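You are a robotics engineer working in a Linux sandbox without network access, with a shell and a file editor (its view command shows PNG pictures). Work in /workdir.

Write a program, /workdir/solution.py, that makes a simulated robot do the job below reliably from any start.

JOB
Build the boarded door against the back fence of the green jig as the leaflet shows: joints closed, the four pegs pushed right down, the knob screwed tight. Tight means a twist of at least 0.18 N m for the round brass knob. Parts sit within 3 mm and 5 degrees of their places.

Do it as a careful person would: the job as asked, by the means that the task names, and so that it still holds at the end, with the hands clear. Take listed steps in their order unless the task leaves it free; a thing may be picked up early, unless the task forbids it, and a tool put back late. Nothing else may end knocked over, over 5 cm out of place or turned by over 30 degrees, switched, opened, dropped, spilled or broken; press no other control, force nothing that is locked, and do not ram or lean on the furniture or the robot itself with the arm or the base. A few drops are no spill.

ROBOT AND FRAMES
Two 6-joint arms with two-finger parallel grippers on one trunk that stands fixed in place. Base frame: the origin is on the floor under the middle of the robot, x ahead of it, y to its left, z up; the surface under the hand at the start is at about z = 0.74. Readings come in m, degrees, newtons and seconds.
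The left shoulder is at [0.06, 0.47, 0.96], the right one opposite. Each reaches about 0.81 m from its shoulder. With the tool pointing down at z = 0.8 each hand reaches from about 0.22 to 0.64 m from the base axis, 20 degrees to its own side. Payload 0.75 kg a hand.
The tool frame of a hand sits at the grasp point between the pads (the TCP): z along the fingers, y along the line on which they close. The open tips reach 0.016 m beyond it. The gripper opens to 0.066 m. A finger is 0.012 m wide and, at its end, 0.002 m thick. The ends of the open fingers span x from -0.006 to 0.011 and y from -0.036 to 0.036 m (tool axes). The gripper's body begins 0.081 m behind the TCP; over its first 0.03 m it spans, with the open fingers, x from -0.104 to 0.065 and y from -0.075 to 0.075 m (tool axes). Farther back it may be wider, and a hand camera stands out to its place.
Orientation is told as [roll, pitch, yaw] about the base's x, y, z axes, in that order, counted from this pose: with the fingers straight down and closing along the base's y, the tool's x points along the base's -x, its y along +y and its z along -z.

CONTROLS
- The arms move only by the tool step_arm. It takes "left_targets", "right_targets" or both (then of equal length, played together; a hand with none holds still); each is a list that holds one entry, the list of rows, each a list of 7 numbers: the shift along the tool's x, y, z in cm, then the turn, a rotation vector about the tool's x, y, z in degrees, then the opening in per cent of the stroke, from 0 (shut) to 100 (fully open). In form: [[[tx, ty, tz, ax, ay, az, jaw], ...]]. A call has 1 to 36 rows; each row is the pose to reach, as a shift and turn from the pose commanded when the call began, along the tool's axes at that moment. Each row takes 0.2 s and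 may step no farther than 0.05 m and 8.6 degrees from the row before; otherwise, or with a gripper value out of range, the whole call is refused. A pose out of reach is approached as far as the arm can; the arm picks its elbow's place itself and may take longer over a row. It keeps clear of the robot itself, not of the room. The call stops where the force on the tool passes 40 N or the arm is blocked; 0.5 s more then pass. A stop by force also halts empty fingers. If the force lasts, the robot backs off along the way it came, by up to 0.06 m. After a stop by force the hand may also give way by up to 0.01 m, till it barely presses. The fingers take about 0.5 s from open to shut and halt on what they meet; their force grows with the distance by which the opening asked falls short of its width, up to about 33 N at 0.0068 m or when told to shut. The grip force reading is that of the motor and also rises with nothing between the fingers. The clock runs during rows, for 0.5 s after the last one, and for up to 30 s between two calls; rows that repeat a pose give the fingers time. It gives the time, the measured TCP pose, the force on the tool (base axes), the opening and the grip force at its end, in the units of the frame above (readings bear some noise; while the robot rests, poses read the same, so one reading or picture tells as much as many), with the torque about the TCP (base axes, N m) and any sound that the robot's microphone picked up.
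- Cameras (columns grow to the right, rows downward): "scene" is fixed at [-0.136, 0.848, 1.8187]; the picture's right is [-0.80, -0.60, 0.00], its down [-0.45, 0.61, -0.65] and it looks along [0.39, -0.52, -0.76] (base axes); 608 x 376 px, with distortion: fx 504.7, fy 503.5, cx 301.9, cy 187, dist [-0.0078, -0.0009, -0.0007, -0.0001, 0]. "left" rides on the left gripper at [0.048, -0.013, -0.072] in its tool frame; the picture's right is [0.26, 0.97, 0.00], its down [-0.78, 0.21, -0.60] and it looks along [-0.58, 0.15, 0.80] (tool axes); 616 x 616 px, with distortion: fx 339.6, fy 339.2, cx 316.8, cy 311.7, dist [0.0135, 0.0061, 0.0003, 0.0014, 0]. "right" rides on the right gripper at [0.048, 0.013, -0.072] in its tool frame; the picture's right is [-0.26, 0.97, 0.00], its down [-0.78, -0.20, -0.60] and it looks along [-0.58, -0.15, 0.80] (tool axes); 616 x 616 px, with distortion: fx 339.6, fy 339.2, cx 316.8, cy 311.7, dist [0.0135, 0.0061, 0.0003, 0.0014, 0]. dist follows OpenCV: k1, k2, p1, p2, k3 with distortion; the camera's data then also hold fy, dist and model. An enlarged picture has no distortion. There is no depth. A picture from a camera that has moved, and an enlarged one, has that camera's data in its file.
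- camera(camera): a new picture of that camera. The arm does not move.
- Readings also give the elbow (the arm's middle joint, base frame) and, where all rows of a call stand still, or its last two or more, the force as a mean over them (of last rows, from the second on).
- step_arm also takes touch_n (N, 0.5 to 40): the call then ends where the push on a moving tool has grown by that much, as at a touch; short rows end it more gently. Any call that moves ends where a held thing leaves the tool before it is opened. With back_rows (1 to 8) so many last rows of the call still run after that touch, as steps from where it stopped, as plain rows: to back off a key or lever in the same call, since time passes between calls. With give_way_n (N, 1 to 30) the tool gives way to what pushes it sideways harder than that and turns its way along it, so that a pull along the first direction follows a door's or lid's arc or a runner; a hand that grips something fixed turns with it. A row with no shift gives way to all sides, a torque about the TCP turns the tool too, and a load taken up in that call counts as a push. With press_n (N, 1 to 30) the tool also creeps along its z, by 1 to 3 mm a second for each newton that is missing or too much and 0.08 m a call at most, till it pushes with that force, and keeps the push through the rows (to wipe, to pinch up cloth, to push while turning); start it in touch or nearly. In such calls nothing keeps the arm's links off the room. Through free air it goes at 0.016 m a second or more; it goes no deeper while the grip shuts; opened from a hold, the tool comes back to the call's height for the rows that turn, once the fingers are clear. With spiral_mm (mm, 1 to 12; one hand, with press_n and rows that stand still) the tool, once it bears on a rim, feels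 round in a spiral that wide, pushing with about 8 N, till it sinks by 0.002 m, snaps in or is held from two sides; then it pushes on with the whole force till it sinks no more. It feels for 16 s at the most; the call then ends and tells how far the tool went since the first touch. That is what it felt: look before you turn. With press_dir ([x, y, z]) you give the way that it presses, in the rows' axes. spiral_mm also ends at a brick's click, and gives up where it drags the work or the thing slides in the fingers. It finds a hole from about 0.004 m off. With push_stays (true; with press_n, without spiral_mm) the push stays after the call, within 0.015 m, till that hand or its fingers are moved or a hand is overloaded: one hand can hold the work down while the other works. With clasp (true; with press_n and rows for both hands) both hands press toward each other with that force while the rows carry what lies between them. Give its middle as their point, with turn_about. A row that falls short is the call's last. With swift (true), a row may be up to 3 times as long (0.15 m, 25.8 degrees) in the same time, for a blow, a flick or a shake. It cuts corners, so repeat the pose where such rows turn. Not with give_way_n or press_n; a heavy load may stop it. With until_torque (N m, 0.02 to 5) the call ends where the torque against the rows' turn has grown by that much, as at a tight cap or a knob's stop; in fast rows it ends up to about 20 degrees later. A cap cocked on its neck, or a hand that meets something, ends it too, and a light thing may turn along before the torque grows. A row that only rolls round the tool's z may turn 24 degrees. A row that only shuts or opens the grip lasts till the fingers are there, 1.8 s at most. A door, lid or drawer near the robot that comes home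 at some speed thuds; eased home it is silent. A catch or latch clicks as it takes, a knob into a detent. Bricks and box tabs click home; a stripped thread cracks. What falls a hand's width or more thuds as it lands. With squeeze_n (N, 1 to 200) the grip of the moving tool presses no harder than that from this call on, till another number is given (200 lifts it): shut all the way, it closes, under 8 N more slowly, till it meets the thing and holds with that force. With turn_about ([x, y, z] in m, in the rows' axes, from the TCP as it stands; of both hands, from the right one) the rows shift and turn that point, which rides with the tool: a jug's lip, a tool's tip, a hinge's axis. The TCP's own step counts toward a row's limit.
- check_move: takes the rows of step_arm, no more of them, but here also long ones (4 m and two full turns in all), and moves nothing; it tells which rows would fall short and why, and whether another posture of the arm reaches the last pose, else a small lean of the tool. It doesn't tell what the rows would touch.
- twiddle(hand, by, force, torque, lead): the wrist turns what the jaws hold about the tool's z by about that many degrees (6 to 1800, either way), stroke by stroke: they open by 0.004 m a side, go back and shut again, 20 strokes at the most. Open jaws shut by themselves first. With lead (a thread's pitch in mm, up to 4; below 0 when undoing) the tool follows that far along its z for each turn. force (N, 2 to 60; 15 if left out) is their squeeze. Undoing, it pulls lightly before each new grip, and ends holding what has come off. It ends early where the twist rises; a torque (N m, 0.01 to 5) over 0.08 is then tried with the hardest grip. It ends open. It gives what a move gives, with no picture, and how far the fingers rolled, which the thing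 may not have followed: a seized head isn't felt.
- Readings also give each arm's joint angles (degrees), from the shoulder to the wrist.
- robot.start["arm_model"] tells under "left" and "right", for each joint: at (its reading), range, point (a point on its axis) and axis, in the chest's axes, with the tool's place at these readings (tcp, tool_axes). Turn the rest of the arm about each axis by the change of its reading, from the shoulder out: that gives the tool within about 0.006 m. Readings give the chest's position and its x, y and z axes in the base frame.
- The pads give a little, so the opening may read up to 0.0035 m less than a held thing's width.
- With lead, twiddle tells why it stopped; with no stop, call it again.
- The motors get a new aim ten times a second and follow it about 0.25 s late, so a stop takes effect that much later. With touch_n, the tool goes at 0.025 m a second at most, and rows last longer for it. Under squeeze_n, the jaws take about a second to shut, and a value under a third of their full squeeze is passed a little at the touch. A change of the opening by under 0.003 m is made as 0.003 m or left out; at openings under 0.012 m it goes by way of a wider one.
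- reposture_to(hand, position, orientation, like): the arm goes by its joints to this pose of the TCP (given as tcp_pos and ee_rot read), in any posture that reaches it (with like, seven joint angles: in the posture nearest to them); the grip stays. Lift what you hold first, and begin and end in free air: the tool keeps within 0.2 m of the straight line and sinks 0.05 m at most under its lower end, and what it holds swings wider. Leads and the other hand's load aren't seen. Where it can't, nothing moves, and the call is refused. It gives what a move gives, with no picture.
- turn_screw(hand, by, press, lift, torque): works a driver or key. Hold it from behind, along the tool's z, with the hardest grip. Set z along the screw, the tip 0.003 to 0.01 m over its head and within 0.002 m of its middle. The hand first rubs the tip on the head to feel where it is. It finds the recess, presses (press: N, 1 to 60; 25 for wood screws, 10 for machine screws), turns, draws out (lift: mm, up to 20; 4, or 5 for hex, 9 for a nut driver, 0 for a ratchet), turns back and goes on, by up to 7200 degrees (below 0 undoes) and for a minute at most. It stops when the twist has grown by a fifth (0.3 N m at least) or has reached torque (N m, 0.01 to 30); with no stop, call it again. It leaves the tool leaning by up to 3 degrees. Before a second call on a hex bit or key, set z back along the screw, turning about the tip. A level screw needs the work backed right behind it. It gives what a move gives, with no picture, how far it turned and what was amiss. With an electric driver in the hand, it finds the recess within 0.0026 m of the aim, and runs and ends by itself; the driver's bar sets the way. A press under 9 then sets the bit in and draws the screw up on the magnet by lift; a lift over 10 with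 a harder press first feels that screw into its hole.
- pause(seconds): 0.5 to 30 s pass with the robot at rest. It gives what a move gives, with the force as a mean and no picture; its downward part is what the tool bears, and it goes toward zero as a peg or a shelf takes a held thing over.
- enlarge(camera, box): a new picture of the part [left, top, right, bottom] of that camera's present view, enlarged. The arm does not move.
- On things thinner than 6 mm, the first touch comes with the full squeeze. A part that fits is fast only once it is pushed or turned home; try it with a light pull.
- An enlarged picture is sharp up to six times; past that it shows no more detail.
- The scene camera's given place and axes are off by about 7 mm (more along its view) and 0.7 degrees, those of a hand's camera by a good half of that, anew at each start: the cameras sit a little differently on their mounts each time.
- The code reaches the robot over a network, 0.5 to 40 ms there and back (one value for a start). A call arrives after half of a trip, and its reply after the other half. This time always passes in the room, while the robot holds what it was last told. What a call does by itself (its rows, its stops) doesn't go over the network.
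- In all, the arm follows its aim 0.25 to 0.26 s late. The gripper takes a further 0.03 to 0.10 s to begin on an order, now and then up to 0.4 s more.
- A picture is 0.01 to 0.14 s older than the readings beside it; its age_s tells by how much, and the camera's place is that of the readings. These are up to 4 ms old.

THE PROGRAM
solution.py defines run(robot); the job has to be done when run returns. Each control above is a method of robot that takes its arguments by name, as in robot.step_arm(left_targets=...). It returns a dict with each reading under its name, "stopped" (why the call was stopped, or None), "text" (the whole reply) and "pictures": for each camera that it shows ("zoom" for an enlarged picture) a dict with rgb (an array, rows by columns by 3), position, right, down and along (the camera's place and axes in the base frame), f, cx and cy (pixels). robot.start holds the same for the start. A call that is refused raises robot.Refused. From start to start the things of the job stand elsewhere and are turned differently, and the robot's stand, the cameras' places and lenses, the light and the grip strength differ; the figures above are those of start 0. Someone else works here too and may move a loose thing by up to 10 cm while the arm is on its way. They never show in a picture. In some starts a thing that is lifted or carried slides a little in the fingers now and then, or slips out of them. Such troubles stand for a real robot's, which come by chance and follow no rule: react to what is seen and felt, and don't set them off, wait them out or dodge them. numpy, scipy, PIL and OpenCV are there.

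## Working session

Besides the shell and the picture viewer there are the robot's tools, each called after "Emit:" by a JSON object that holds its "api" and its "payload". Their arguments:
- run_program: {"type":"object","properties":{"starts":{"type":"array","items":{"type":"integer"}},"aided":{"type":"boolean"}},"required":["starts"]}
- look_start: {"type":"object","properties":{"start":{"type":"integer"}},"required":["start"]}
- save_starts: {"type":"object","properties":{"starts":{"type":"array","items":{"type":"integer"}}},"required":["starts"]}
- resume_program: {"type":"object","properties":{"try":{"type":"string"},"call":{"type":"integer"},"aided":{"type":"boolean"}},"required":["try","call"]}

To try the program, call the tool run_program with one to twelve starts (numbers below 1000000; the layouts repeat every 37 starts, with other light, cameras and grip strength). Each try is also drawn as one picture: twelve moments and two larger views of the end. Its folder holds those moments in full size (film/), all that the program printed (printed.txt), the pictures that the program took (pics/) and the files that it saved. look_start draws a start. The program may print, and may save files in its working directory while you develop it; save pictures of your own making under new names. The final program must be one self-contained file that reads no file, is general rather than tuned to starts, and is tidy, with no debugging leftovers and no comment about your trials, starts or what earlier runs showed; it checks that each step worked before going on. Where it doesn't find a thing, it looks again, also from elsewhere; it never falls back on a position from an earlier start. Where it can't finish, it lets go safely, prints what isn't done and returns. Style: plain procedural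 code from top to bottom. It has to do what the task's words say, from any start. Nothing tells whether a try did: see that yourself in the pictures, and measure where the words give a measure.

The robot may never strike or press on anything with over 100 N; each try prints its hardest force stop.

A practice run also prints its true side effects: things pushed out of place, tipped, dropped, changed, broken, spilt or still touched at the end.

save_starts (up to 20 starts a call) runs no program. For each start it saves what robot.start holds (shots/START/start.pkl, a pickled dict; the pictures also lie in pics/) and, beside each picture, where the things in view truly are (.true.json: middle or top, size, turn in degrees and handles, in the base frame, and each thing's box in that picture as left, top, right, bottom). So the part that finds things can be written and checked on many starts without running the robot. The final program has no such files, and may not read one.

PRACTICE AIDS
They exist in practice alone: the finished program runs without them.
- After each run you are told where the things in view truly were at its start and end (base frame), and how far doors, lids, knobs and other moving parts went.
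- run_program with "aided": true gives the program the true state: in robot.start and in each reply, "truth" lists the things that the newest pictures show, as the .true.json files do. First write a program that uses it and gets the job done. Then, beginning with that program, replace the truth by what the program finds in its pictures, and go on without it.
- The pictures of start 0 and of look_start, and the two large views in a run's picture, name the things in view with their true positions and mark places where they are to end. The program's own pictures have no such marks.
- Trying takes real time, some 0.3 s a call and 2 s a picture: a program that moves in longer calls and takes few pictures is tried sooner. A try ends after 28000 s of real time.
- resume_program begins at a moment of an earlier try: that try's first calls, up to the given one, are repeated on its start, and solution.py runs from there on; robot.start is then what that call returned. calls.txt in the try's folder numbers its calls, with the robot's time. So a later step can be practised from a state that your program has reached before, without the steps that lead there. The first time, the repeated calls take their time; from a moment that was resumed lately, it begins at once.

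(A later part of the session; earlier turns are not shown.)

```bash
cd /workdir && ls && wc -l src/*.py && cat mk && ls runs | tail -20
```

```text
__pycache__
dev
ed.py
mk
pics
runs
sh.py
shots
solution.py
src
src_bak1
src_bak2
src_bak3
start0
  140 src/10_geom.py
  168 src/20_shapes.py
  118 src/30_filter.py
  335 src/40_vision.py
  163 src/50_motion.py
  164 src/55_plan.py
  328 src/60_search.py
   59 src/65_survey.py
  292 src/70_bars.py
  313 src/80_round.py
   85 src/90_job.py
 2165 total
#!/bin/sh
cd /workdir; cat src/*.py dev/wrap.py dev/$1.py > solution.py; python3 -m py_compile solution.py
024_start6
024_start7
024_start8
024_start9
025_start12
025_start13
025_start14
025_start15
025_start16
025_start17
025_start18
025_start19
026_start1
026_start15
026_start2
026_start8
027_start1
027_start15
027_start2
027_start8
```

```bash
cd /workdir && cat src/10_geom.py src/20_shapes.py src/30_filter.py
```

```text
"""Builds the boarded door in the green jig.

Everything is seen with the two hand cameras.  Edge models of the things are
fitted to the pictures, and one Kalman filter holds the poses of the things
together with the errors of the arms.  Lengths are in metres and angles in
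radians, except in the drawings of the parts, which are in millimetres.
"""
import cv2
import numpy as np
from scipy.spatial.transform import Rotation

MM = 1e-3
DEG = np.pi / 180
HANDS = ('left', 'right')
SIDE = {'left': 1, 'right': -1}
TABLE = 0.740
PLATE = TABLE + 12 * MM
UP = np.array([0.0, 0.0, 1.0])
RANDOM = np.random.default_rng(0)


class Trouble(Exception):
    """A step that could not be done."""


# ---------------------------------------------------------------- geometry

def rx(a):
    c, s = np.cos(a), np.sin(a)
    return np.array([[1, 0, 0], [0, c, -s], [0, s, c]])


def ry(a):
    c, s = np.cos(a), np.sin(a)
    return np.array([[c, 0, s], [0, 1, 0], [-s, 0, c]])


def rz(a):
    c, s = np.cos(a), np.sin(a)
    return np.array([[c, -s, 0], [s, c, 0], [0, 0, 1]])


def frame(position=(0, 0, 0), axes=np.eye(3)):
    pose = np.eye(4)
    pose[:3, :3], pose[:3, 3] = axes, position
    return pose


def inverse(pose):
    return frame(-pose[:3, :3].T @ pose[:3, 3], pose[:3, :3].T)


def apply(pose, points):
    return np.asarray(points) @ pose[:3, :3].T + pose[:3, 3]


def shifted(pose, shift):
    return frame(pose[:3, 3] + shift, pose[:3, :3])


def twist(step):
    """The pose given by a shift and a rotation vector."""
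    return frame(step[:3], Rotation.from_rotvec(step[3:]).as_matrix())


def untwist(pose):
    return np.r_[pose[:3, 3], Rotation.from_matrix(pose[:3, :3]).as_rotvec()]


def unit(vector):
    return vector / (np.linalg.norm(vector, axis=-1, keepdims=True) + 1e-12)


def wrap(angle):
    return (angle + np.pi) % (2 * np.pi) - np.pi


def heading(pose):
    return np.arctan2(pose[1, 0], pose[0, 0])


def turn_between(start, end):
    """The shortest rotation that takes one unit vector to another."""
    normal = np.cross(start, end)
    angle = np.arctan2(np.linalg.norm(normal), start @ end)
    return Rotation.from_rotvec(angle * unit(normal)).as_matrix()


def spread(shift_mm, turn_deg):
    """Standard deviations of a pose, each given for all axes or for each."""
    return np.r_[np.ones(3) * shift_mm * MM, np.ones(3) * turn_deg * DEG]


def lying(shift_mm, turn_deg):
    """Standard deviations for a thing that lies flat on a known surface."""
    return spread(np.array([shift_mm, shift_mm, 0.1]), np.array([0.05, 0.05, turn_deg]))


# -------------------------------------------------------------- kinematics

SHOULDER = {hand: np.array([0.06, 0.47 * SIDE[hand], 0.96]) for hand in HANDS}
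ELBOW = np.array([0.05955, 0, 0.3])
UPPER_ARM, FOREARM, WRIST = np.linalg.norm(ELBOW), 0.3, 0.1997
ELBOW_BEND = np.arctan2(ELBOW[0], ELBOW[2])
JOINT_LOW = np.array([-150, -90, 30, -100, 12, -170]) * DEG
JOINT_HIGH = np.array([150, 67, 165, 100, 122, 170]) * DEG
STROKE = 66 * MM
DOWN = np.diag([-1.0, 1.0, -1.0])


def forward(hand, q):
    axes = rz(q[0]) @ ry(q[1])
    point = SHOULDER[hand] + axes @ ELBOW
    axes = axes @ ry(q[2])
    point = point + FOREARM * axes[:, 2]
    axes = axes @ rz(q[3]) @ ry(q[4]) @ rz(q[5])
    return frame(point + WRIST * axes[:, 2], axes)


def joints(hand, pose):
    """Joint angles for a pose; the arm is straight for one out of reach."""
    wrist = pose[:3, 3] - WRIST * pose[:3, 2] - SHOULDER[hand]
    reach = np.linalg.norm(wrist)
    squares = UPPER_ARM ** 2 - FOREARM ** 2 + reach ** 2
    lift = np.arccos(min(1, squares / (2 * UPPER_ARM * reach)))
    fold = np.arcsin(min(1, UPPER_ARM * np.sin(lift) / FOREARM))
    q0 = np.arctan2(wrist[1], wrist[0])
    q1 = np.arctan2(np.hypot(*wrist[:2]), wrist[2]) - lift - ELBOW_BEND
    q2 = lift + fold + ELBOW_BEND
    rest = (rz(q0) @ ry(q1 + q2)).T @ pose[:3, :3]
    return np.array([q0, q1, q2, np.arctan2(rest[1, 2], rest[0, 2]),
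                     np.arccos(np.clip(rest[2, 2], -1, 1)),
                     np.arctan2(rest[2, 1], -rest[2, 0])])


def read_pose(reply, hand):
    turn = Rotation.from_euler('xyz', reply[hand + '_ee_rot'], degrees=True)
    return frame(reply[hand + '_tcp_pos'], turn.as_matrix() @ DOWN)


# --------------------------------------------------- drawings of the things
# A part has its origin under its middle and its length along x.  Mortises and
# grooves are on its +y side.

def rect(x0, x1, y0, y1):
    return [(x0, y0), (x1, y0), (x1, y1), (x0, y1)]


def circle(x, y, radius, count=16):
    turns = np.arange(count) * 2 * np.pi / count
    return [(x + radius * np.cos(a), y + radius * np.sin(a)) for a in turns]


def prism(outline, bottom, top, colour=None):
    """A convex solid: the normals and offsets of its faces, and its corners."""
    corners = np.array(outline, float)
    sides = np.roll(corners, -1, 0) - corners
    normals = unit(np.c_[sides[:, 1], -sides[:, 0], np.zeros(len(sides))])
    normals *= np.sign(normals[0, :2] @ (corners[0] - corners.mean(0)))
    offsets = np.r_[(normals[:, :2] * corners).sum(1), top, -bottom]
    return dict(normals=np.r_[normals, [UP, -UP]], offsets=offsets * MM, colour=colour,
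                corners=np.array([(*corner, z) for z in (top, bottom) for corner in corners]) * MM)


def path(outline, z):
    return [((*a, z), (*b, z)) for a, b in zip(outline, outline[1:])]


def loop(outline, z):
    return path(outline + outline[:1], z)


def posts(outline, bottom, top):
    return [((*corner, bottom), (*corner, top)) for corner in outline]


def block(outline, bottom, top):
    return (loop(outline, bottom) + loop(outline, top)
            + posts(outline, bottom, top))


def lathe(profile):
    """Points on a convex turned body, given as (radius, height) pairs."""
    return MM * np.array([(*point, z) for radius, z in profile
                          for point in circle(0, 0, radius, 48)])


def along_lines(lines, pitch):
    """Evenly spaced points on straight lines, and the lines' directions."""
    points, ways = [np.zeros((0, 3))], [np.zeros((0, 3))]
    for start, end in np.array(lines, float):
        count = max(1, round(np.linalg.norm(end - start) / pitch))
        shares = (np.arange(count)[:, None] + 0.5) / count
        points.append(start + shares * (end - start))
        ways.append(np.tile(unit(end - start), (count, 1)))
    return np.vstack(points) * MM, np.vstack(ways)


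def drawing(colour, size, solids, lines, turned=(), pitch=3):
    points, ways = along_lines(lines, pitch)
    return dict(colour=colour, size=np.array(size) * MM, solids=solids,
                points=points, ways=ways, turned=list(turned))


def draw_stile(studded):
    body = rect(-130, 130, -20, 20)
    lines = block(body, 0, 20)
    for x in (-110, 110):
        lines += loop(circle(x, 5, 4.9), 20)
        mouth = [(a, 20, z) for a, z in rect(x - 13, x + 13, 5.5, 14.5)]
        lines += list(zip(mouth, mouth[1:] + mouth[:1]))
    stud = [lathe([(3, 20), (3, 34), (2, 35)])] if studded else []
    return drawing('wood', (260, 40, 20), [prism(body, 0, 20)], lines, stud)


def draw_rail():
    body = rect(-60, 60, -20, 20)
    solids = [prism(body, 0, 20)]
    lines = loop(body, 0) + loop(body, 20) + posts(body[:2], 0, 20)
    lines += path(body[2:], 6.3) + path(body[2:], 13.7)
    for end in (-1, 1):
        tenon = [(end * x, y) for x, y in ((60, -12), (87, -12), (90, -9),
                                           (90, 9), (87, 12), (60, 12))]
        solids.append(prism(tenon, 6.7, 13.3))
        lines += loop(tenon, 13.3) + path(tenon, 6.7)
        lines += loop(circle(end * 75, 0, 5), 13.3)
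    return drawing('wood', (180, 40, 20), solids, lines)


def draw_board(colour):
    body = [(-89.4, -17.5), (-87, -20), (87, -20), (89.4, -17.5)]
    body += [(-x, -y) for x, y in body]
    top = rect(-89.4, 89.4, -17.7, 17.7)
    lines = loop(body, 0) + path(body[1:3], 13.8) + path(body[5:7], 13.8)
    lines += path(top[1:3], 16) + path([top[3], top[0]], 16)
    for end in (-1, 1):
        lines += path([(end * 89.4, -20), (end * 96.2, -20)], 11.3)
        lines += path([(end * 89.4, 20), (end * 96.2, 20)], 11.3)
        for z in (7, 13):
            lines += path([(end * 96.2, -17), (end * 96.2, 17)], z)
    solids = [prism(body, 0, 13.8), prism(top, 0, 16), prism(rect(-96.2, 96.2, -17, 17), 7, 13),
              prism(rect(-96.2, 96.2, -20, 20), 8.7, 11.3)]
    return drawing(colour, (192, 40, 16), solids, lines)


def draw_jig():
    """The origin is on the plate, at the middle of the back fence's face."""
    plate, back = rect(-265, 19.5, -152, 152), rect(0, 19.5, -152, 152)
    solids = [prism(plate, -12, 0), prism(back, 0, 14.6, 'fence')]
    lines = block(plate, -12, 0) + loop(back, 14.6) + posts(back, 0, 14.6)
    lines += path([(0, -131), (0, 131)], 0)
    for side in (-1, 1):
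        fence = [(x, side * y) for x, y in ((0, 130.8), (-120, 130.8), (-140.3, 136.2),
                                            (-140.3, 151.5), (0, 151.5))]
        solids.append(prism(fence, 0, 7.7, 'fence'))
        lines += path(fence, 7.7) + path(fence[:4], 0) + posts(fence[2:4], 0, 7.7)
    return drawing('green', (285, 304, 15), solids, lines, pitch=4)


def draw_stand(length, width, posts_at=()):
    body = rect(-length / 2, length / 2, -width / 2, width / 2)
    solids = [prism(body, 0, 18)] + [prism(circle(x, 0, 7.5), 18, 25.8, 'wood') for x in posts_at]
    return drawing('green', (length, width, 18), solids, block(body, 0, 18))


def draw_leaflet():
    """A sheet that leans back by 27 degrees; the origin is under its lower edge."""
    wedge = prism(rect(0, 193, -210, 210), 0, 265)
    wedge['normals'] = np.r_[wedge['normals'], [(-0.891, 0, 0.454)]]
    wedge['offsets'] = np.r_[wedge['offsets'], 0]
    wedge['corners'][:4, 0] = 135 * MM
    lines = path([(190, -210), (0, -210), (0, 210), (190, 210)], 0)
    lines += [((0, y, 0), (135, y, 265)) for y in (-210, 210)]
    return drawing('warm', (193, 420, 265), [wedge], lines, pitch=6)


# The corners of a finger at its tip and 40 mm behind it, in the tool's axes.
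FINGER_TIP = MM * np.array([(-1.34, 0.17, 16), (8.29, 0.17, 16),
                            (8.29, 1.97, 16), (-1.34, 1.97, 16)])
FINGER_ROOT = MM * np.array([(-15.3, 3.94, -24), (17.5, 4.32, -24),
                             (16.59, 18.84, -24), (-15.3, 12, -24)])


def finger(opening, side, share):
    """The section of a finger at that share of the way from tip to root."""
    corners = FINGER_TIP + share * (FINGER_ROOT - FINGER_TIP)
    return (corners + [0, 0.49 * opening, 0]) * [1, side, 1]


PEGS = ('peg 1', 'peg 2', 'peg 3', 'peg 4')
PEG = drawing('dark', (10, 10, 36), [prism(circle(0, 0, 4.6, 8), 4, 35)], [],
              [lathe([(3.3, 0), (5, 4.6), (5, 35.2), (4.2, 36)])])
ROSE = drawing('warm', (32, 32, 5), [prism(circle(0, 0, 15.7), 0, 5)], loop(circle(0, 0, 3.3), 5),
               [lathe([(16, 0), (16, 5)])], pitch=1.5)
KNOB = drawing('warm', (28, 28, 30),
               [prism(circle(0, 0, 7.7), 0, 17), prism(circle(0, 0, 13.7), 17, 26.7)], [],
               [lathe([(8, 0), (8, 17)]), lathe([(14, 17), (14, 26.7), (12, 28.3), (8, 29.2), (3, 30.2)])])
SHAPES = {
    'jig': draw_jig(),
    'plain stile': draw_stile(False), 'studded stile': draw_stile(True),
    'left rail': draw_rail(), 'right rail': draw_rail(), 'dark board': draw_board('dark'),
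    'leaflet': draw_leaflet(),
    'first pale board': draw_board('pale'), 'last pale board': draw_board('pale'),
    'peg block': draw_stand(136, 40), 'knob block': draw_stand(116, 48, (-30, 30)),
    'knob': KNOB, 'rose': ROSE, **{name: PEG for name in PEGS},
}


# -------------------------------------------------------- the Kalman filter
# The state comes in slots of six numbers.  An arm has four: the offsets of its
# joints, of its base and of its camera, and a flex that changes as it moves.
# A thing has one: its offset from the pose at which it was last anchored.

SLOTS = 8 + len(SHAPES)
FLEX = spread(0.8, 0.22)
state = np.zeros(6 * SLOTS)
covariance = np.zeros((6 * SLOTS, 6 * SLOTS))
arms, things, slots = {}, {}, {}


def slot(key):
    first = 6 * slots.setdefault(key, len(slots))
    return slice(first, first + 6)


def reset_slot(key, deviations):
    part = slot(key)
    state[part] = covariance[part] = covariance[:, part] = 0
    covariance[part, part] = np.diag(deviations ** 2)


def loosen(key, deviations):
    covariance[slot(key), slot(key)] += np.diag(deviations ** 2)


def start_arm(hand, reply):
    seen = reply['pictures'][hand]
    u, _, v = np.linalg.svd(np.c_[seen['right'], seen['down'], seen['along']])
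    tool = read_pose(reply, hand)
    arms[hand] = dict(q=joints(hand, tool), flexed_at=joints(hand, tool),
                      mount=inverse(tool) @ frame(seen['position'], u @ v),
                      opening=reply[hand + '_opening'], jaw=STROKE, table=np.zeros(3))
    reset_slot((hand, 'joints'), np.array([1.3, 1, 1.4, 3, 2.2, 2.6]) * DEG)
    reset_slot((hand, 'base'), spread(np.array([6, 3, 3]), 0.1))
    reset_slot((hand, 'camera'), spread(4, 0.4))
    reset_slot((hand, 'flex'), FLEX)


def let_flex(hand):
    """Forget as much of the flex as the arm's travel since then warrants."""
    arm, part = arms[hand], slot((hand, 'flex'))
    travel = np.linalg.norm((arm['q'] - arm['flexed_at']) * [1, 1, 1, .5, .5, .3])
    keep = np.exp(-travel / (50 * DEG))
    arm['flexed_at'] = arm['q']
    state[part] *= keep
    covariance[part] *= keep
    covariance[:, part] *= keep
    loosen((hand, 'flex'), FLEX * np.sqrt(1 - keep ** 2))


def tool_pose(hand, q=None):
    """Where the tool truly is when the joints read q."""
    q = arms[hand]['q'] if q is None else q
    return (twist(state[slot((hand, 'base'))])
            @ forward(hand, q + state[slot((hand, 'joints'))])
            @ twist(state[slot((hand, 'flex'))]))


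def readings_for(hand, pose):
    """What the joints read when the tool truly is at this pose."""
    bare = (inverse(twist(state[slot((hand, 'base'))])) @ pose
            @ inverse(twist(state[slot((hand, 'flex'))])))
    return joints(hand, bare) - state[slot((hand, 'joints'))]


def mount(hand):
    return arms[hand]['mount'] @ twist(state[slot((hand, 'camera'))])


def camera_of(view):
    return tool_pose(view['hand'], view['q']) @ mount(view['hand'])


def anchor(name, pose, deviations, held_by=None):
    """Say where a thing is; a held one rides with the tool from now on."""
    if held_by:
        pose = inverse(tool_pose(held_by)) @ pose
    things[name] = dict(pose=pose, held_by=held_by)
    reset_slot(name, deviations)


def fasten(name, pose, deviations, base):
    """Say where a thing is on another one, whose error it shares."""
    anchor(name, pose, deviations)
    offset, part, other = inverse(pose_of(base)) @ pose, slot(name), slot(base)
    carried = linearise(lambda: pose_of(base) @ offset, [base])[:, other]
    covariance[part] += carried @ covariance[other]
    covariance[:, part] += covariance[:, other] @ carried.T


def pose_of(name):
    thing = things[name]
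    pose = thing['pose'] @ twist(state[slot(name)])
    return tool_pose(thing['held_by']) @ pose if thing['held_by'] else pose


def linearise(function, keys):
    """The Jacobian of a pose that depends on these slots of the state."""
    pose, jacobian = function(), np.zeros((6, len(state)))
    for key in keys:
        for i in range(slot(key).start, slot(key).stop):
            state[i] += 1e-6
            jacobian[:, i] = untwist(inverse(pose) @ function()) / 1e-6
            state[i] -= 1e-6
    return jacobian


def absorb(jacobian, information, pull):
    """Update the filter with a measured pose, given in information form."""
    shared = covariance @ jacobian.T
    gain = shared @ np.linalg.inv(np.eye(len(pull)) + information @ jacobian @ shared)
    state[:] += gain @ pull
    covariance[:] -= gain @ information @ shared.T
    covariance[:] = (covariance + covariance.T) / 2
```

```bash
cd /workdir && cat src/40_vision.py src/50_motion.py
```

```text
# ------------------------------------------------------------------ pictures

TABLE_SPOTS = np.array([(x, y, TABLE) for x in np.arange(0.3, 0.72, 0.02)
                        for y in np.arange(-0.5, 0.51, 0.02)])


def hull_points(points):
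    """Indices of the points, in camera axes, that make up their silhouette."""
    flat = points[:, :2] / np.maximum(points[:, 2:], 2 * MM)
    return cv2.convexHull(flat.astype(np.float32), returnPoints=False).ravel()


def project(view, points):
    depth = np.maximum(points[..., 2:], 2 * MM)
    return points[..., :2] / depth * view['focal'] + view['centre']


def rays_through(view, pixels):
    return np.c_[(pixels - view['centre']) / view['focal'], np.ones(len(pixels))]


def lookup(image, pixels):
    """The image's values at these pixels; zero outside it."""
    flat = pixels.reshape(-1, 2).astype(np.float32)
    flat = np.resize(flat, (len(flat) // 1024 + 1, 1024, 2))
    values = cv2.remap(image, flat, None, cv2.INTER_LINEAR)
    values = values.reshape(-1, *image.shape[2:])[:pixels.size // 2]
    return values.reshape(*pixels.shape[:-1], *image.shape[2:])


def make_view(hand, picture):
    """A picture without distortion, with its gradients and its edges."""
    focal = np.array([picture['f'], picture.get('fy', picture['f'])])
    centre = np.array([picture['cx'], picture['cy']])
    lens = np.array([[focal[0], 0, centre[0]], [0, focal[1], centre[1]], [0, 0, 1]])
    size = picture['rgb'].shape[1::-1]
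    maps = cv2.initUndistortRectifyMap(lens, np.array(picture.get('dist', [0.0] * 5)),
                                       None, lens, size, cv2.CV_32FC1)
    rgb = cv2.remap(picture['rgb'].astype(np.float32), *maps, cv2.INTER_CUBIC,
                    borderMode=cv2.BORDER_REPLICATE)
    rgb = cv2.GaussianBlur(rgb, (0, 0), 0.8)
    view = dict(hand=hand, q=arms[hand]['q'], opening=arms[hand]['opening'],
                focal=focal, centre=centre, rgb=rgb,
                dx=cv2.Sobel(rgb, cv2.CV_32F, 1, 0) / 8,
                dy=cv2.Sobel(rgb, cv2.CV_32F, 0, 1) / 8)
    strongest = (view['dx'] ** 2 + view['dy'] ** 2).argmax(2)[..., None]
    dx, dy = (np.take_along_axis(view[key], strongest, 2)[..., 0] for key in ('dx', 'dy'))
    edges = cv2.Canny((16 * dx).astype(np.int16), (16 * dy).astype(np.int16),
                      30, 60, L2gradient=True) > 0
    slant = np.arctan2(dy, dx)
    view['distance'] = np.stack([
        np.minimum(255, 4 * cv2.distanceTransform(
            np.uint8(~(edges & (np.abs(np.sin(slant - k * np.pi / 8)) < 0.33))),
            cv2.DIST_L2, 3)) for k in range(8)]).astype(np.uint8)
    mask_fingers(view)
    sort_colours(view)
    return view


def ramp(values, low, high):
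    return np.clip((values - low) / (high - low), 0, 1)


def table_colour(view):
    """The logarithms of the table's colour, which is the bluest one on the table."""
    arm = arms[view['hand']]
    spots = apply(inverse(camera_of(view)), TABLE_SPOTS)
    spots = spots[(lookup(view['clear'], project(view, spots)) > 0.9) & (spots[:, 2] > 0.05)]
    spots = spots[cast(spots, scene_in(view, things))[0] > 1]
    if len(spots) < 25:
        return arm['table'] - arm['table'].mean() + np.log(150)
    logs = np.log(lookup(view['rgb'], project(view, spots)).clip(0, 255) + 3)
    warmth = logs[:, :2].mean(1) - logs[:, 2]
    arm['table'] = np.median(logs[warmth < np.percentile(warmth, 15) + 0.07], 0)
    return arm['table']


def sort_colours(view):
    """Say for each pixel, from 0 to 255, how green, wooden, dark and pale it is."""
    level = view['rgb'].clip(0, 255)
    logs = np.log(level + 3) - table_colour(view).astype(np.float32)
    red, yellow, light = logs[..., 0] - logs[..., 1], logs[..., 1] - logs[..., 2], logs.mean(2)
    lit = ramp(level.max(2), 12, 24)
    green = ramp(yellow - red, 0.14, 0.26) * ramp(red, -0.04, -0.1) * lit
    dark = (ramp(red, 0.12, 0.22) * ramp(light, -0.15, -0.3) * lit
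            * np.maximum(ramp(yellow - red, 0.16, 0.08), ramp(light, -1, -1.4)))
    wood = ramp(yellow, 0.17, 0.27) * ramp(red, -0.04, 0.02) * (1 - dark)
    pale = ramp(light.clip(-0.3, 0.25) + 1.5 * (red + yellow), 0.12, 0.3) * ramp(light, -0.4, -0.1)
    pale = np.maximum(pale, ramp(level[..., 0], 246, 253)) * (1 - wood) * (1 - green)
    shares = dict(green=green, dark=dark, wood=wood, pale=pale, warm=np.maximum(wood + dark, pale))
    view.update({colour: np.uint8(255 * share.clip(0, 1)) for colour, share in shares.items()})


def mask_fingers(view):
    clear = np.zeros(view['rgb'].shape[:2], np.uint8)
    clear[7:-7, 7:-7] = 1
    for side in (-1, 1):
        corners = np.vstack([finger(view['opening'], side, share) for share in (0, 1.75)])
        corners = apply(inverse(mount(view['hand'])), corners)
        outline = project(view, corners[hull_points(corners)])
        cv2.fillConvexPoly(clear, outline.round().astype(np.int32), 0)
    view['clear'] = cv2.erode(clear, np.ones((7, 7), np.uint8))


def cast(rays, scene):
    """At what multiple of each ray the scene is met, and the colour there."""
    nearest, colours = np.full(len(rays), np.inf), np.full(len(rays), 'table')
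    for shape, pose in scene:
        eye, ways = inverse(pose)[:3, 3], rays @ pose[:3, :3]
        for solid in shape['solids']:
            slope = ways @ solid['normals'].T + 1e-12
            meet = (solid['offsets'] - 0.2 * MM - solid['normals'] @ eye) / slope
            enter = np.where(slope < 0, meet, 0).max(1)
            hit = enter < np.minimum(nearest, np.where(slope > 0, meet, np.inf).min(1))
            nearest[hit], colours[hit] = enter[hit], solid['colour'] or shape['colour']
    return nearest, colours


def outline_of(shape, pose):
    """Edge points and their directions, for a shape at a pose in camera axes."""
    points, ways = [shape['points']], [shape['ways']]
    for body in shape['turned']:
        ring = body[hull_points(apply(pose, body))] / MM
        more = along_lines(list(zip(ring, np.roll(ring, -1, 0))), 1.5)
        points.append(more[0])
        ways.append(more[1])
    return np.vstack(points), np.vstack(ways)


def visible_edges(view, shape, pose, scene):
    """Edge points in view, with their pixels, normals and pixel Jacobians."""
    points, ways = outline_of(shape, pose)
    seen = apply(pose, points)
    pixels = project(view, seen)
    tangents = project(view, apply(pose, points + MM * ways)) - pixels
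    keep = (seen[:, 2] > 20 * MM) & (lookup(view['clear'], pixels) > 0.9)
    keep &= np.linalg.norm(tangents, axis=1) * seen[:, 2] > 0.25 * MM * view['focal'][0]
    keep[keep] = cast(seen[keep], scene)[0] > 1
    points, pixels, tangents = points[keep], pixels[keep], unit(tangents[keep])
    flow = np.stack([project(view, apply(pose @ twist(step), points)) - pixels
                     for step in 1e-5 * np.eye(6)], -1) / 1e-5
    return points, pixels, tangents @ [[0, 1], [-1, 0]], flow


def nearest_edges(view, pixels, normals, reach):
    """How far along each normal the picture has an edge, and how clear it is."""
    steps = np.arange(-reach - 0.5, reach + 0.6, 0.5)
    probes = pixels[:, None] + steps[:, None] * normals[:, None]
    slope = 0
    for aside in (-1.5, 0, 1.5):
        at = probes + aside * normals[:, None] @ [[0, 1], [-1, 0]]
        slope = slope + (lookup(view['dx'], at) * normals[:, None, :1]
                         + lookup(view['dy'], at) * normals[:, None, 1:]) / 3
    slope = np.linalg.norm(slope, axis=2)
    before, peak, after = slope[:, :-2], slope[:, 1:-1], slope[:, 2:]
    merit = np.sqrt(peak) * np.exp(-1.4 * (steps[1:-1] / reach) ** 2)
    merit *= (peak >= before) & (peak > after) & (peak > 1.8)
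    best = np.arange(len(pixels)), merit.argmax(1)
    before, peak, after = before[best], peak[best], after[best]
    fine = 0.25 * (before - after) / np.minimum(before - 2 * peak + after, -1e-6)
    return steps[1:-1][best[1]] + fine.clip(-1, 1), np.minimum(peak / 6, 1) * (merit[best] > 0)


def agreement(view, shape, pose, scene, changes, blur, most):
    """How well edges and colours agree with the view, for each change of pose."""
    points, pixels, normals, _ = visible_edges(view, shape, pose, scene)
    if len(points) < 6:
        return np.zeros(len(changes))
    some = RANDOM.permutation(len(points))[:most]
    points, pixels, normals = points[some], pixels[some], normals[some]
    aside = normals * RANDOM.uniform(2, 2 + 2 * blur, (len(points), 1))
    depth = np.tile(apply(pose, points)[:, 2:], (2, 1))
    probes = rays_through(view, np.r_[pixels + aside, pixels - aside]) * depth
    colours = cast(probes, scene)[1]
    expected = np.where(colours == shape['colour'], 1.0, -1.0) * bool(shape['solids'])
    expected[(colours == 'fence') & (shape['colour'] != 'green')] = 0
    points = np.r_[points, apply(inverse(pose), probes)]
    turns = pose[:3, :3] @ Rotation.from_rotvec(changes[:, 3:]).as_matrix()
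    seen = points @ turns.transpose(0, 2, 1) + apply(pose, changes[:, :3])[:, None]
    u, v = (project(view, seen) + 0.5).clip(0, len(view['clear']) - 1).astype(int).T
    clear, count = view['clear'][v, u], len(pixels)
    slants = np.round(np.arctan2(normals[:, 1], normals[:, 0]) * 8 / np.pi).astype(int) % 8
    distance = view['distance'][slants[:, None], v[:count], u[:count]] / 4
    edges = (1 / (1 + (distance / blur) ** 2) - 0.4) * clear[:count]
    paint = (view[shape['colour']][v[count:], u[count:]] / 255 - 0.5) * clear[count:]
    return (edges.sum(0) + expected @ paint) / most


def moved(items, step):
    return [(shape, pose @ twist(part)) for (shape, pose), part in zip(items, step.reshape(-1, 6))]


def rough_fit(view, items, prior, others):
    """The offsets of the items, within the prior, that agree best with the view."""
    root = np.linalg.cholesky(prior + 1e-14 * np.eye(len(prior)))
    doubts = np.concatenate([
        np.linalg.norm(visible_edges(view, *item, items + others)[3] @ rows, axis=(1, 2))
        for item, rows in zip(items, np.split(root, len(items)))])
    best = np.zeros(len(prior))
    if len(doubts) < 12:
        return best
    blur, tries = 0.3 * doubts.mean(), 1.2 * RANDOM.normal(size=(2000, len(prior)))
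    for _ in range(int(np.clip(4 + 3 * np.log2(blur + 0.1), 2, 14))):
        now = moved(items, root @ best)
        changes = np.split((tries - best) @ root.T, len(items), 1)
        merit = np.mean([agreement(view, *item, now + others, change, max(blur, 1.0),
                                   max(50, 160 // len(items)))
                         for item, change in zip(now, changes)], 0)
        elite = tries[np.argsort(0.002 * (tries ** 2).sum(1) / len(items) - merit)[:25]]
        best, blur = elite[0], 0.7 * blur
        scatter = RANDOM.normal(size=(480, 25)) @ (elite - elite.mean(0)) / 5
        scatter *= RANDOM.uniform(0.2, 1.3, (480, 1))
        scatter[np.arange(0, 480, 4), RANDOM.integers(len(prior), size=120)] += RANDOM.normal(0, 0.6, 120)
        tries = np.r_[elite, np.repeat(elite[:12], 40, 0) + scatter]
    return root @ best


def share_found(view, shape, pose, scene):
    """The share of a shape's edges that the view shows, with stress on its worst direction."""
    points, pixels, normals, flow = visible_edges(view, shape, pose, scene)
    miss, clearness = nearest_edges(view, pixels, normals, 1.5)
    found, depth = (np.abs(miss) < 0.9) & (clearness > 0), apply(pose, points)[:, 2:]
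    one, other = (cast(rays_through(view, pixels + aside * normals) * depth, scene)[1] for aside in (-2.5, 2.5))
    plain = (one == other) | (np.isin(one, ['wood', 'fence']) & np.isin(other, ['wood', 'fence']))
    due = np.where(plain & ~found & bool(shape['solids']), 0.3, 1)
    telling = np.einsum('ni,nij->nj', normals, flow)[:, :2] ** 2
    telling /= (flow[:, :, :3] ** 2).sum(1).max(1, keepdims=True)
    return (found.sum() / max(due.sum(), 15) + np.min((found @ telling + 3.2) / (due @ telling + 4))) / 2


def fine_fit(view, items, prior, others, step):
    """Gauss-Newton fit of the edges; says which share of each item's were found."""
    size = len(prior)
    for reach in (4, 3, 2.5, 2, 1.5, 1.5):
        now, slopes, misses, weights = moved(items, step), [], [], []
        for i, item in enumerate(now):
            _, pixels, normals, flow = visible_edges(view, *item, now + others)
            miss, clearness = nearest_edges(view, pixels, normals, reach)
            slopes.append(np.zeros((len(miss), size)))
            slopes[i][:, 6 * i:6 * i + 6] = np.einsum('ni,nij->nj', normals, flow)
            misses.append(miss + slopes[i] @ step)
            weights.append(clearness * 40 / max(40, len(miss)) / 0.5 ** 2)
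        slope, miss = np.vstack(slopes), np.concatenate(misses)
        for _ in range(3):
            weight = np.concatenate(weights) / (1 + ((miss - slope @ step) / (0.3 * reach)) ** 2)
            information, pull = slope.T @ (slope * weight[:, None]), slope.T @ (weight * miss)
            step = np.linalg.solve(np.eye(size) + prior @ information, prior @ pull)
    now = moved(items, step)
    found = [share_found(view, *item, now + others) for item in now]
    return dict(step=step, found=np.array(found), information=information, pull=pull,
                surprise=step @ np.linalg.solve(prior + 1e-14 * np.eye(size), step))


def scene_in(view, names):
    """These things, with their poses in the axes of the view's camera."""
    to_camera = inverse(camera_of(view))
    return [(SHAPES[name], to_camera @ pose_of(name)) for name in names]


def in_sight(view, name):
    """How many of a thing's edge points the view should show."""
    return len(visible_edges(view, *scene_in(view, [name])[0], scene_in(view, things))[0])


def measure(view, names):
    """Fit known things to a view together, without touching the filter."""
    hand, jacobians = view['hand'], []
    for name in names:
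        keys = [name, (hand, 'camera')]
        keys += [(arm, key) for key in ('joints', 'base', 'flex')
                 for arm in {hand, things[name]['held_by'] or hand}]
        jacobians.append(linearise(lambda: scene_in(view, [name])[0][1], keys))
    jacobian = np.vstack(jacobians)
    prior = jacobian @ covariance @ jacobian.T
    items = scene_in(view, names)
    others = scene_in(view, [name for name in things if name not in names])
    step = rough_fit(view, items, prior, others)
    return dict(fine_fit(view, items, prior, others, step), jacobian=jacobian)


def track(view, names, enough=0.6):
    """Correct the filter by a view; gives those of the things that were seen."""
    names = [name for name in names if name in things and in_sight(view, name) >= 20]
    while names:
        fit = measure(view, names)
        if fit['found'].min() >= enough and fit['surprise'] < 30 + 10 * len(names):
            absorb(fit['jacobian'], fit['information'], fit['pull'])
            break
        del names[fit['found'].argmin()]
    return names


def track_best(view, name, options, enough=0.6):
    """Track a thing from the best of several poses with their doubts; None is its present pose."""
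    before, results = (state.copy(), covariance.copy(), things[name]), []
    for rank, (pose, doubt) in enumerate(options):
        loosen(name, doubt) if pose is None else anchor(name, pose, doubt)
        if in_sight(view, name) >= 20:
            fit = measure(view, [name])
            if fit['found'][0] >= enough and fit['surprise'] < 40:
                absorb(fit['jacobian'], fit['information'], fit['pull'])
                results.append((fit['found'][0] - 0.04 * min(rank, 2) - 0.003 * fit['surprise'],
                                state.copy(), covariance.copy(), things[name]))
        state[:], covariance[:], things[name] = before
        if results and results[-1][0] > 0.85:
            break
    if results:
        _, state[:], covariance[:], things[name] = max(results, key=lambda result: result[0])
    return bool(results)


def track_loose(view, name):
    """Track a thing that lies flat, but may have shifted or turned."""
    return track_best(view, name, [(None, lying(*doubt)) for doubt in ((1.5, 1), (5, 4), (14, 9))])


def fit_fingers(view):
    """Find how the camera sits on the hand from the fingers' silhouettes."""
    hand = view['hand']
    pose, lines = inverse(mount(hand)), []
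    jacobian = linearise(lambda: inverse(mount(hand)), [(hand, 'camera')])
    for side in (-1, 1):
        corners = np.vstack([finger(view['opening'], side, share) for share in (0, 0.6)])
        ring = list(hull_points(apply(pose, corners)))
        lines += [corners[[a, b]] / MM for a, b in zip(ring, ring[1:] + ring[:1]) if min(a, b) < 4]
    items = [(drawing('dark', (0, 0, 0), [], lines, pitch=1), pose)]
    whole = dict(view, clear=np.ones_like(view['clear']))
    prior = jacobian @ covariance @ jacobian.T
    fit = fine_fit(whole, items, prior, [], rough_fit(whole, items, prior, []))
    if fit['found'][0] > 0.75:
        absorb(jacobian, fit['information'], fit['pull'])
        mask_fingers(view)
    return fit['found'][0] > 0.75


# -------------------------------------------------------------------- motion
# A joint comes to rest off its aim, by its sag and, against the way it last
# went, by its friction.  Aims allow for that, and each move improves the figures.

JOINT_SLACK = np.array([0.04, 0.04, 0.06, 0.1, 0.1, 0.25]) * DEG
STIFFNESS = np.array([72, 200, 200, 60, 100, 12])
GLANCE = ('hand', 'q', 'focal', 'centre', 'clear', 'green', 'dark', 'wood', 'pale', 'warm')
link, glances = {}, []


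def call(control, **arguments):
    """Use one of the robot's controls and take in its readings."""
    try:
        reply = getattr(link['robot'], control)(**arguments)
    except link['robot'].Refused as refusal:
        raise Trouble('%s was refused: %s' % (control, refusal)) from None
    for hand in HANDS:
        if hand + '_ee_rot' in reply:
            arms[hand].update(q=joints(hand, read_pose(reply, hand)),
                              opening=reply[hand + '_opening'],
                              force=np.array(reply[hand + '_contact_force']),
                              moment=np.array(reply[hand + '_moment']))
    return reply


def lag(hand, q, ways):
    """How far from their aims the joints rest after going these ways (0: still)."""
    pose = forward(hand, q)
    out = np.hypot(*(pose[:2, 3] - SHOULDER[hand][:2]))
    lean = pose[:2, 2] @ [np.cos(q[0]), np.sin(q[0])]
    sag = np.array([0, 2.35 * out, 0.55, 0, 0.5 * lean, 0]) * DEG
    friction = np.array([0.28, 1.5 * out, 0.48, 0.13, 0.2, 0.36]) * DEG
    learnt = arms[hand]['learnt']
    return sag + learnt[0] - ways * (friction + learnt[1])


def bend(hand, q, force):
    """How far the joints give under that force at the tool."""
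    moves = [forward(hand, q + step)[:3, 3] - forward(hand, q)[:3, 3] for step in 1e-6 * np.eye(6)]
    return np.dot(moves, force) / 1e-6 / STIFFNESS


def play(hand, steps):
    """Play rows of shifts and turns from the present aim."""
    arm = arms[hand]
    targets = [[*map(float, step / spread(10, 1)), float(100 * arm['jaw'] / STROKE)] for step in steps]
    stopped = call('step_arm', squeeze_n=arm['squeeze'], **{hand + '_targets': [targets]})['stopped']
    if stopped:
        arm['aim'] = arm['q']
        raise Trouble('the %s arm stopped: %s' % (hand, stopped))


def send(hand, aims):
    """Play a list of joint aims."""
    poses = [forward(hand, q) for q in [arms[hand]['aim']] + aims]
    rows = poses[:1]
    for start, end in zip(poses, poses[1:]):
        step = untwist(inverse(start) @ end)
        count = 1 + int(max(np.linalg.norm(step[:3]) / 0.048, np.linalg.norm(step[3:]) / (8.3 * DEG)))
        rows += [start @ twist(step * k / count) for k in range(1, count + 1)]
    for first in range(0, len(rows) - 1, 20):
        play(hand, [untwist(inverse(rows[first]) @ pose) for pose in rows[first + 1:first + 21]])
    arms[hand]['aim'] = aims[-1]


def roll_to(hand, angle, pace=22 * DEG):
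    """Turn the wrist's last joint alone."""
    arm = arms[hand]
    turn = angle - arm['aim'][5]
    count = 1 + int(abs(turn) / pace)
    play(hand, [np.r_[np.zeros(5), turn * k / count] for k in range(1, count + 1)])
    arm['aim'] = np.r_[arm['aim'][:5], angle]


def eased(length, pace):
    """Shares of a way of that length, in steps that start softly and end slowly."""
    steps = [min(0.7 * MM, length)]
    while sum(steps) < length:
        steps.insert(0, min(2.3 * steps[0], pace, 0.6 * (length - sum(steps)) + 0.3 * pace))
    return np.cumsum(steps) / sum(steps)


def way_to(hand, goal, pace, level=1.0, detour=lambda pose, share: pose):
    """Readings along a line to a true pose; at full level a held thing does not tip."""
    first, last, start, path = arms[hand]['q'], readings_for(hand, goal), tool_pose(hand), []
    length = max(np.linalg.norm(goal[:3, 3] - start[:3, 3]), 0.25 * np.abs(last - first).max())
    for share in eased(length + 1e-6, pace):
        q = first + share * (last - first)
        axes, between = tool_pose(hand, q)[:3, :3], start + share * (goal - start)
        upright = unit(axes @ between[2, :3])
        axes = turn_between(upright, unit(upright + level * (UP - upright))) @ axes
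        path.append(q + wrap(readings_for(hand, detour(frame(between[:3, 3], axes), share)) - q))
    return path


def follow(hand, path, force=np.zeros(3)):
    """Lead the joints along a path of readings, allowing for their lag and a load."""
    arm, aims = arms[hand], []
    arm['ways'], turned_at = np.zeros(6), arm['q']
    for i, q in enumerate(path):
        going = np.abs(q - turned_at) > JOINT_SLACK
        arm['ways'] = np.where(going, np.sign(q - turned_at), arm['ways'])
        turned_at = np.where(going, q, turned_at)
        aims.append(q - lag(hand, q, arm['ways'])
                    + bend(hand, q, force) * min(1, (i + 1) / min(3, len(path))))
    send(hand, aims)


def glide(hand, goal, pace, force=np.zeros(3)):
    """Move the tool in a straight line, ready to push with that force."""
    follow(hand, way_to(hand, goal, pace), force)


def learn(hand):
    """Improve the sag and friction of those joints that have just moved freely."""
    arm = arms[hand]
    miss = (arm['q'] - arm['aim'] - lag(hand, arm['q'], arm['ways'])).clip(-DEG, DEG)
    arm['learnt'] += [0.3 * miss * arm['ways'] ** 2, -0.12 * miss * arm['ways']]


def off_by(hand, pose):
    """How far the tool is from a pose, a degree counting as a millimetre."""
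    miss = untwist(inverse(pose) @ tool_pose(hand))
    return max(np.linalg.norm(miss[:3]), np.linalg.norm(miss[3:]) / DEG * MM)


def go(hand, goal, within=1.0, pace=35 * MM):
    """Move the tool through free air until it is that near a pose."""
    for _ in range(6):
        glide(hand, goal, pace)
        learn(hand)
        if off_by(hand, goal) < within:
            break


def set_jaws(hand, opening):
    if abs(opening - arms[hand]['jaw']) > 0.5 * MM:
        arms[hand]['jaw'] = opening
        send(hand, [arms[hand]['aim']] * 2)


def rest_pose(hand):
    return frame([0.30, 0.46 * SIDE[hand], 1.0], DOWN)


def wake(hand):
    """Bring an arm to rest by its joints, which also tells where it is aimed."""
    pose = rest_pose(hand)
    call('reposture_to', hand=hand, position=list(map(float, pose[:3, 3])), orientation=[0, 0, 0])
    arms[hand].update(aim=joints(hand, pose), learnt=np.zeros((2, 6)), squeeze=200)


def look(hand):
    picture = call('camera', camera=hand)['pictures'][hand]
    let_flex(hand)
    view = make_view(hand, picture)
    if view['opening'] > 60 * MM:
        fit_fingers(view)
        arms[hand]['window'] = {key: view[key] for key in ('clear', 'focal', 'centre')}
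    glances[:] = glances[-59:] + [{key: view[key] for key in GLANCE}]
    return view
```

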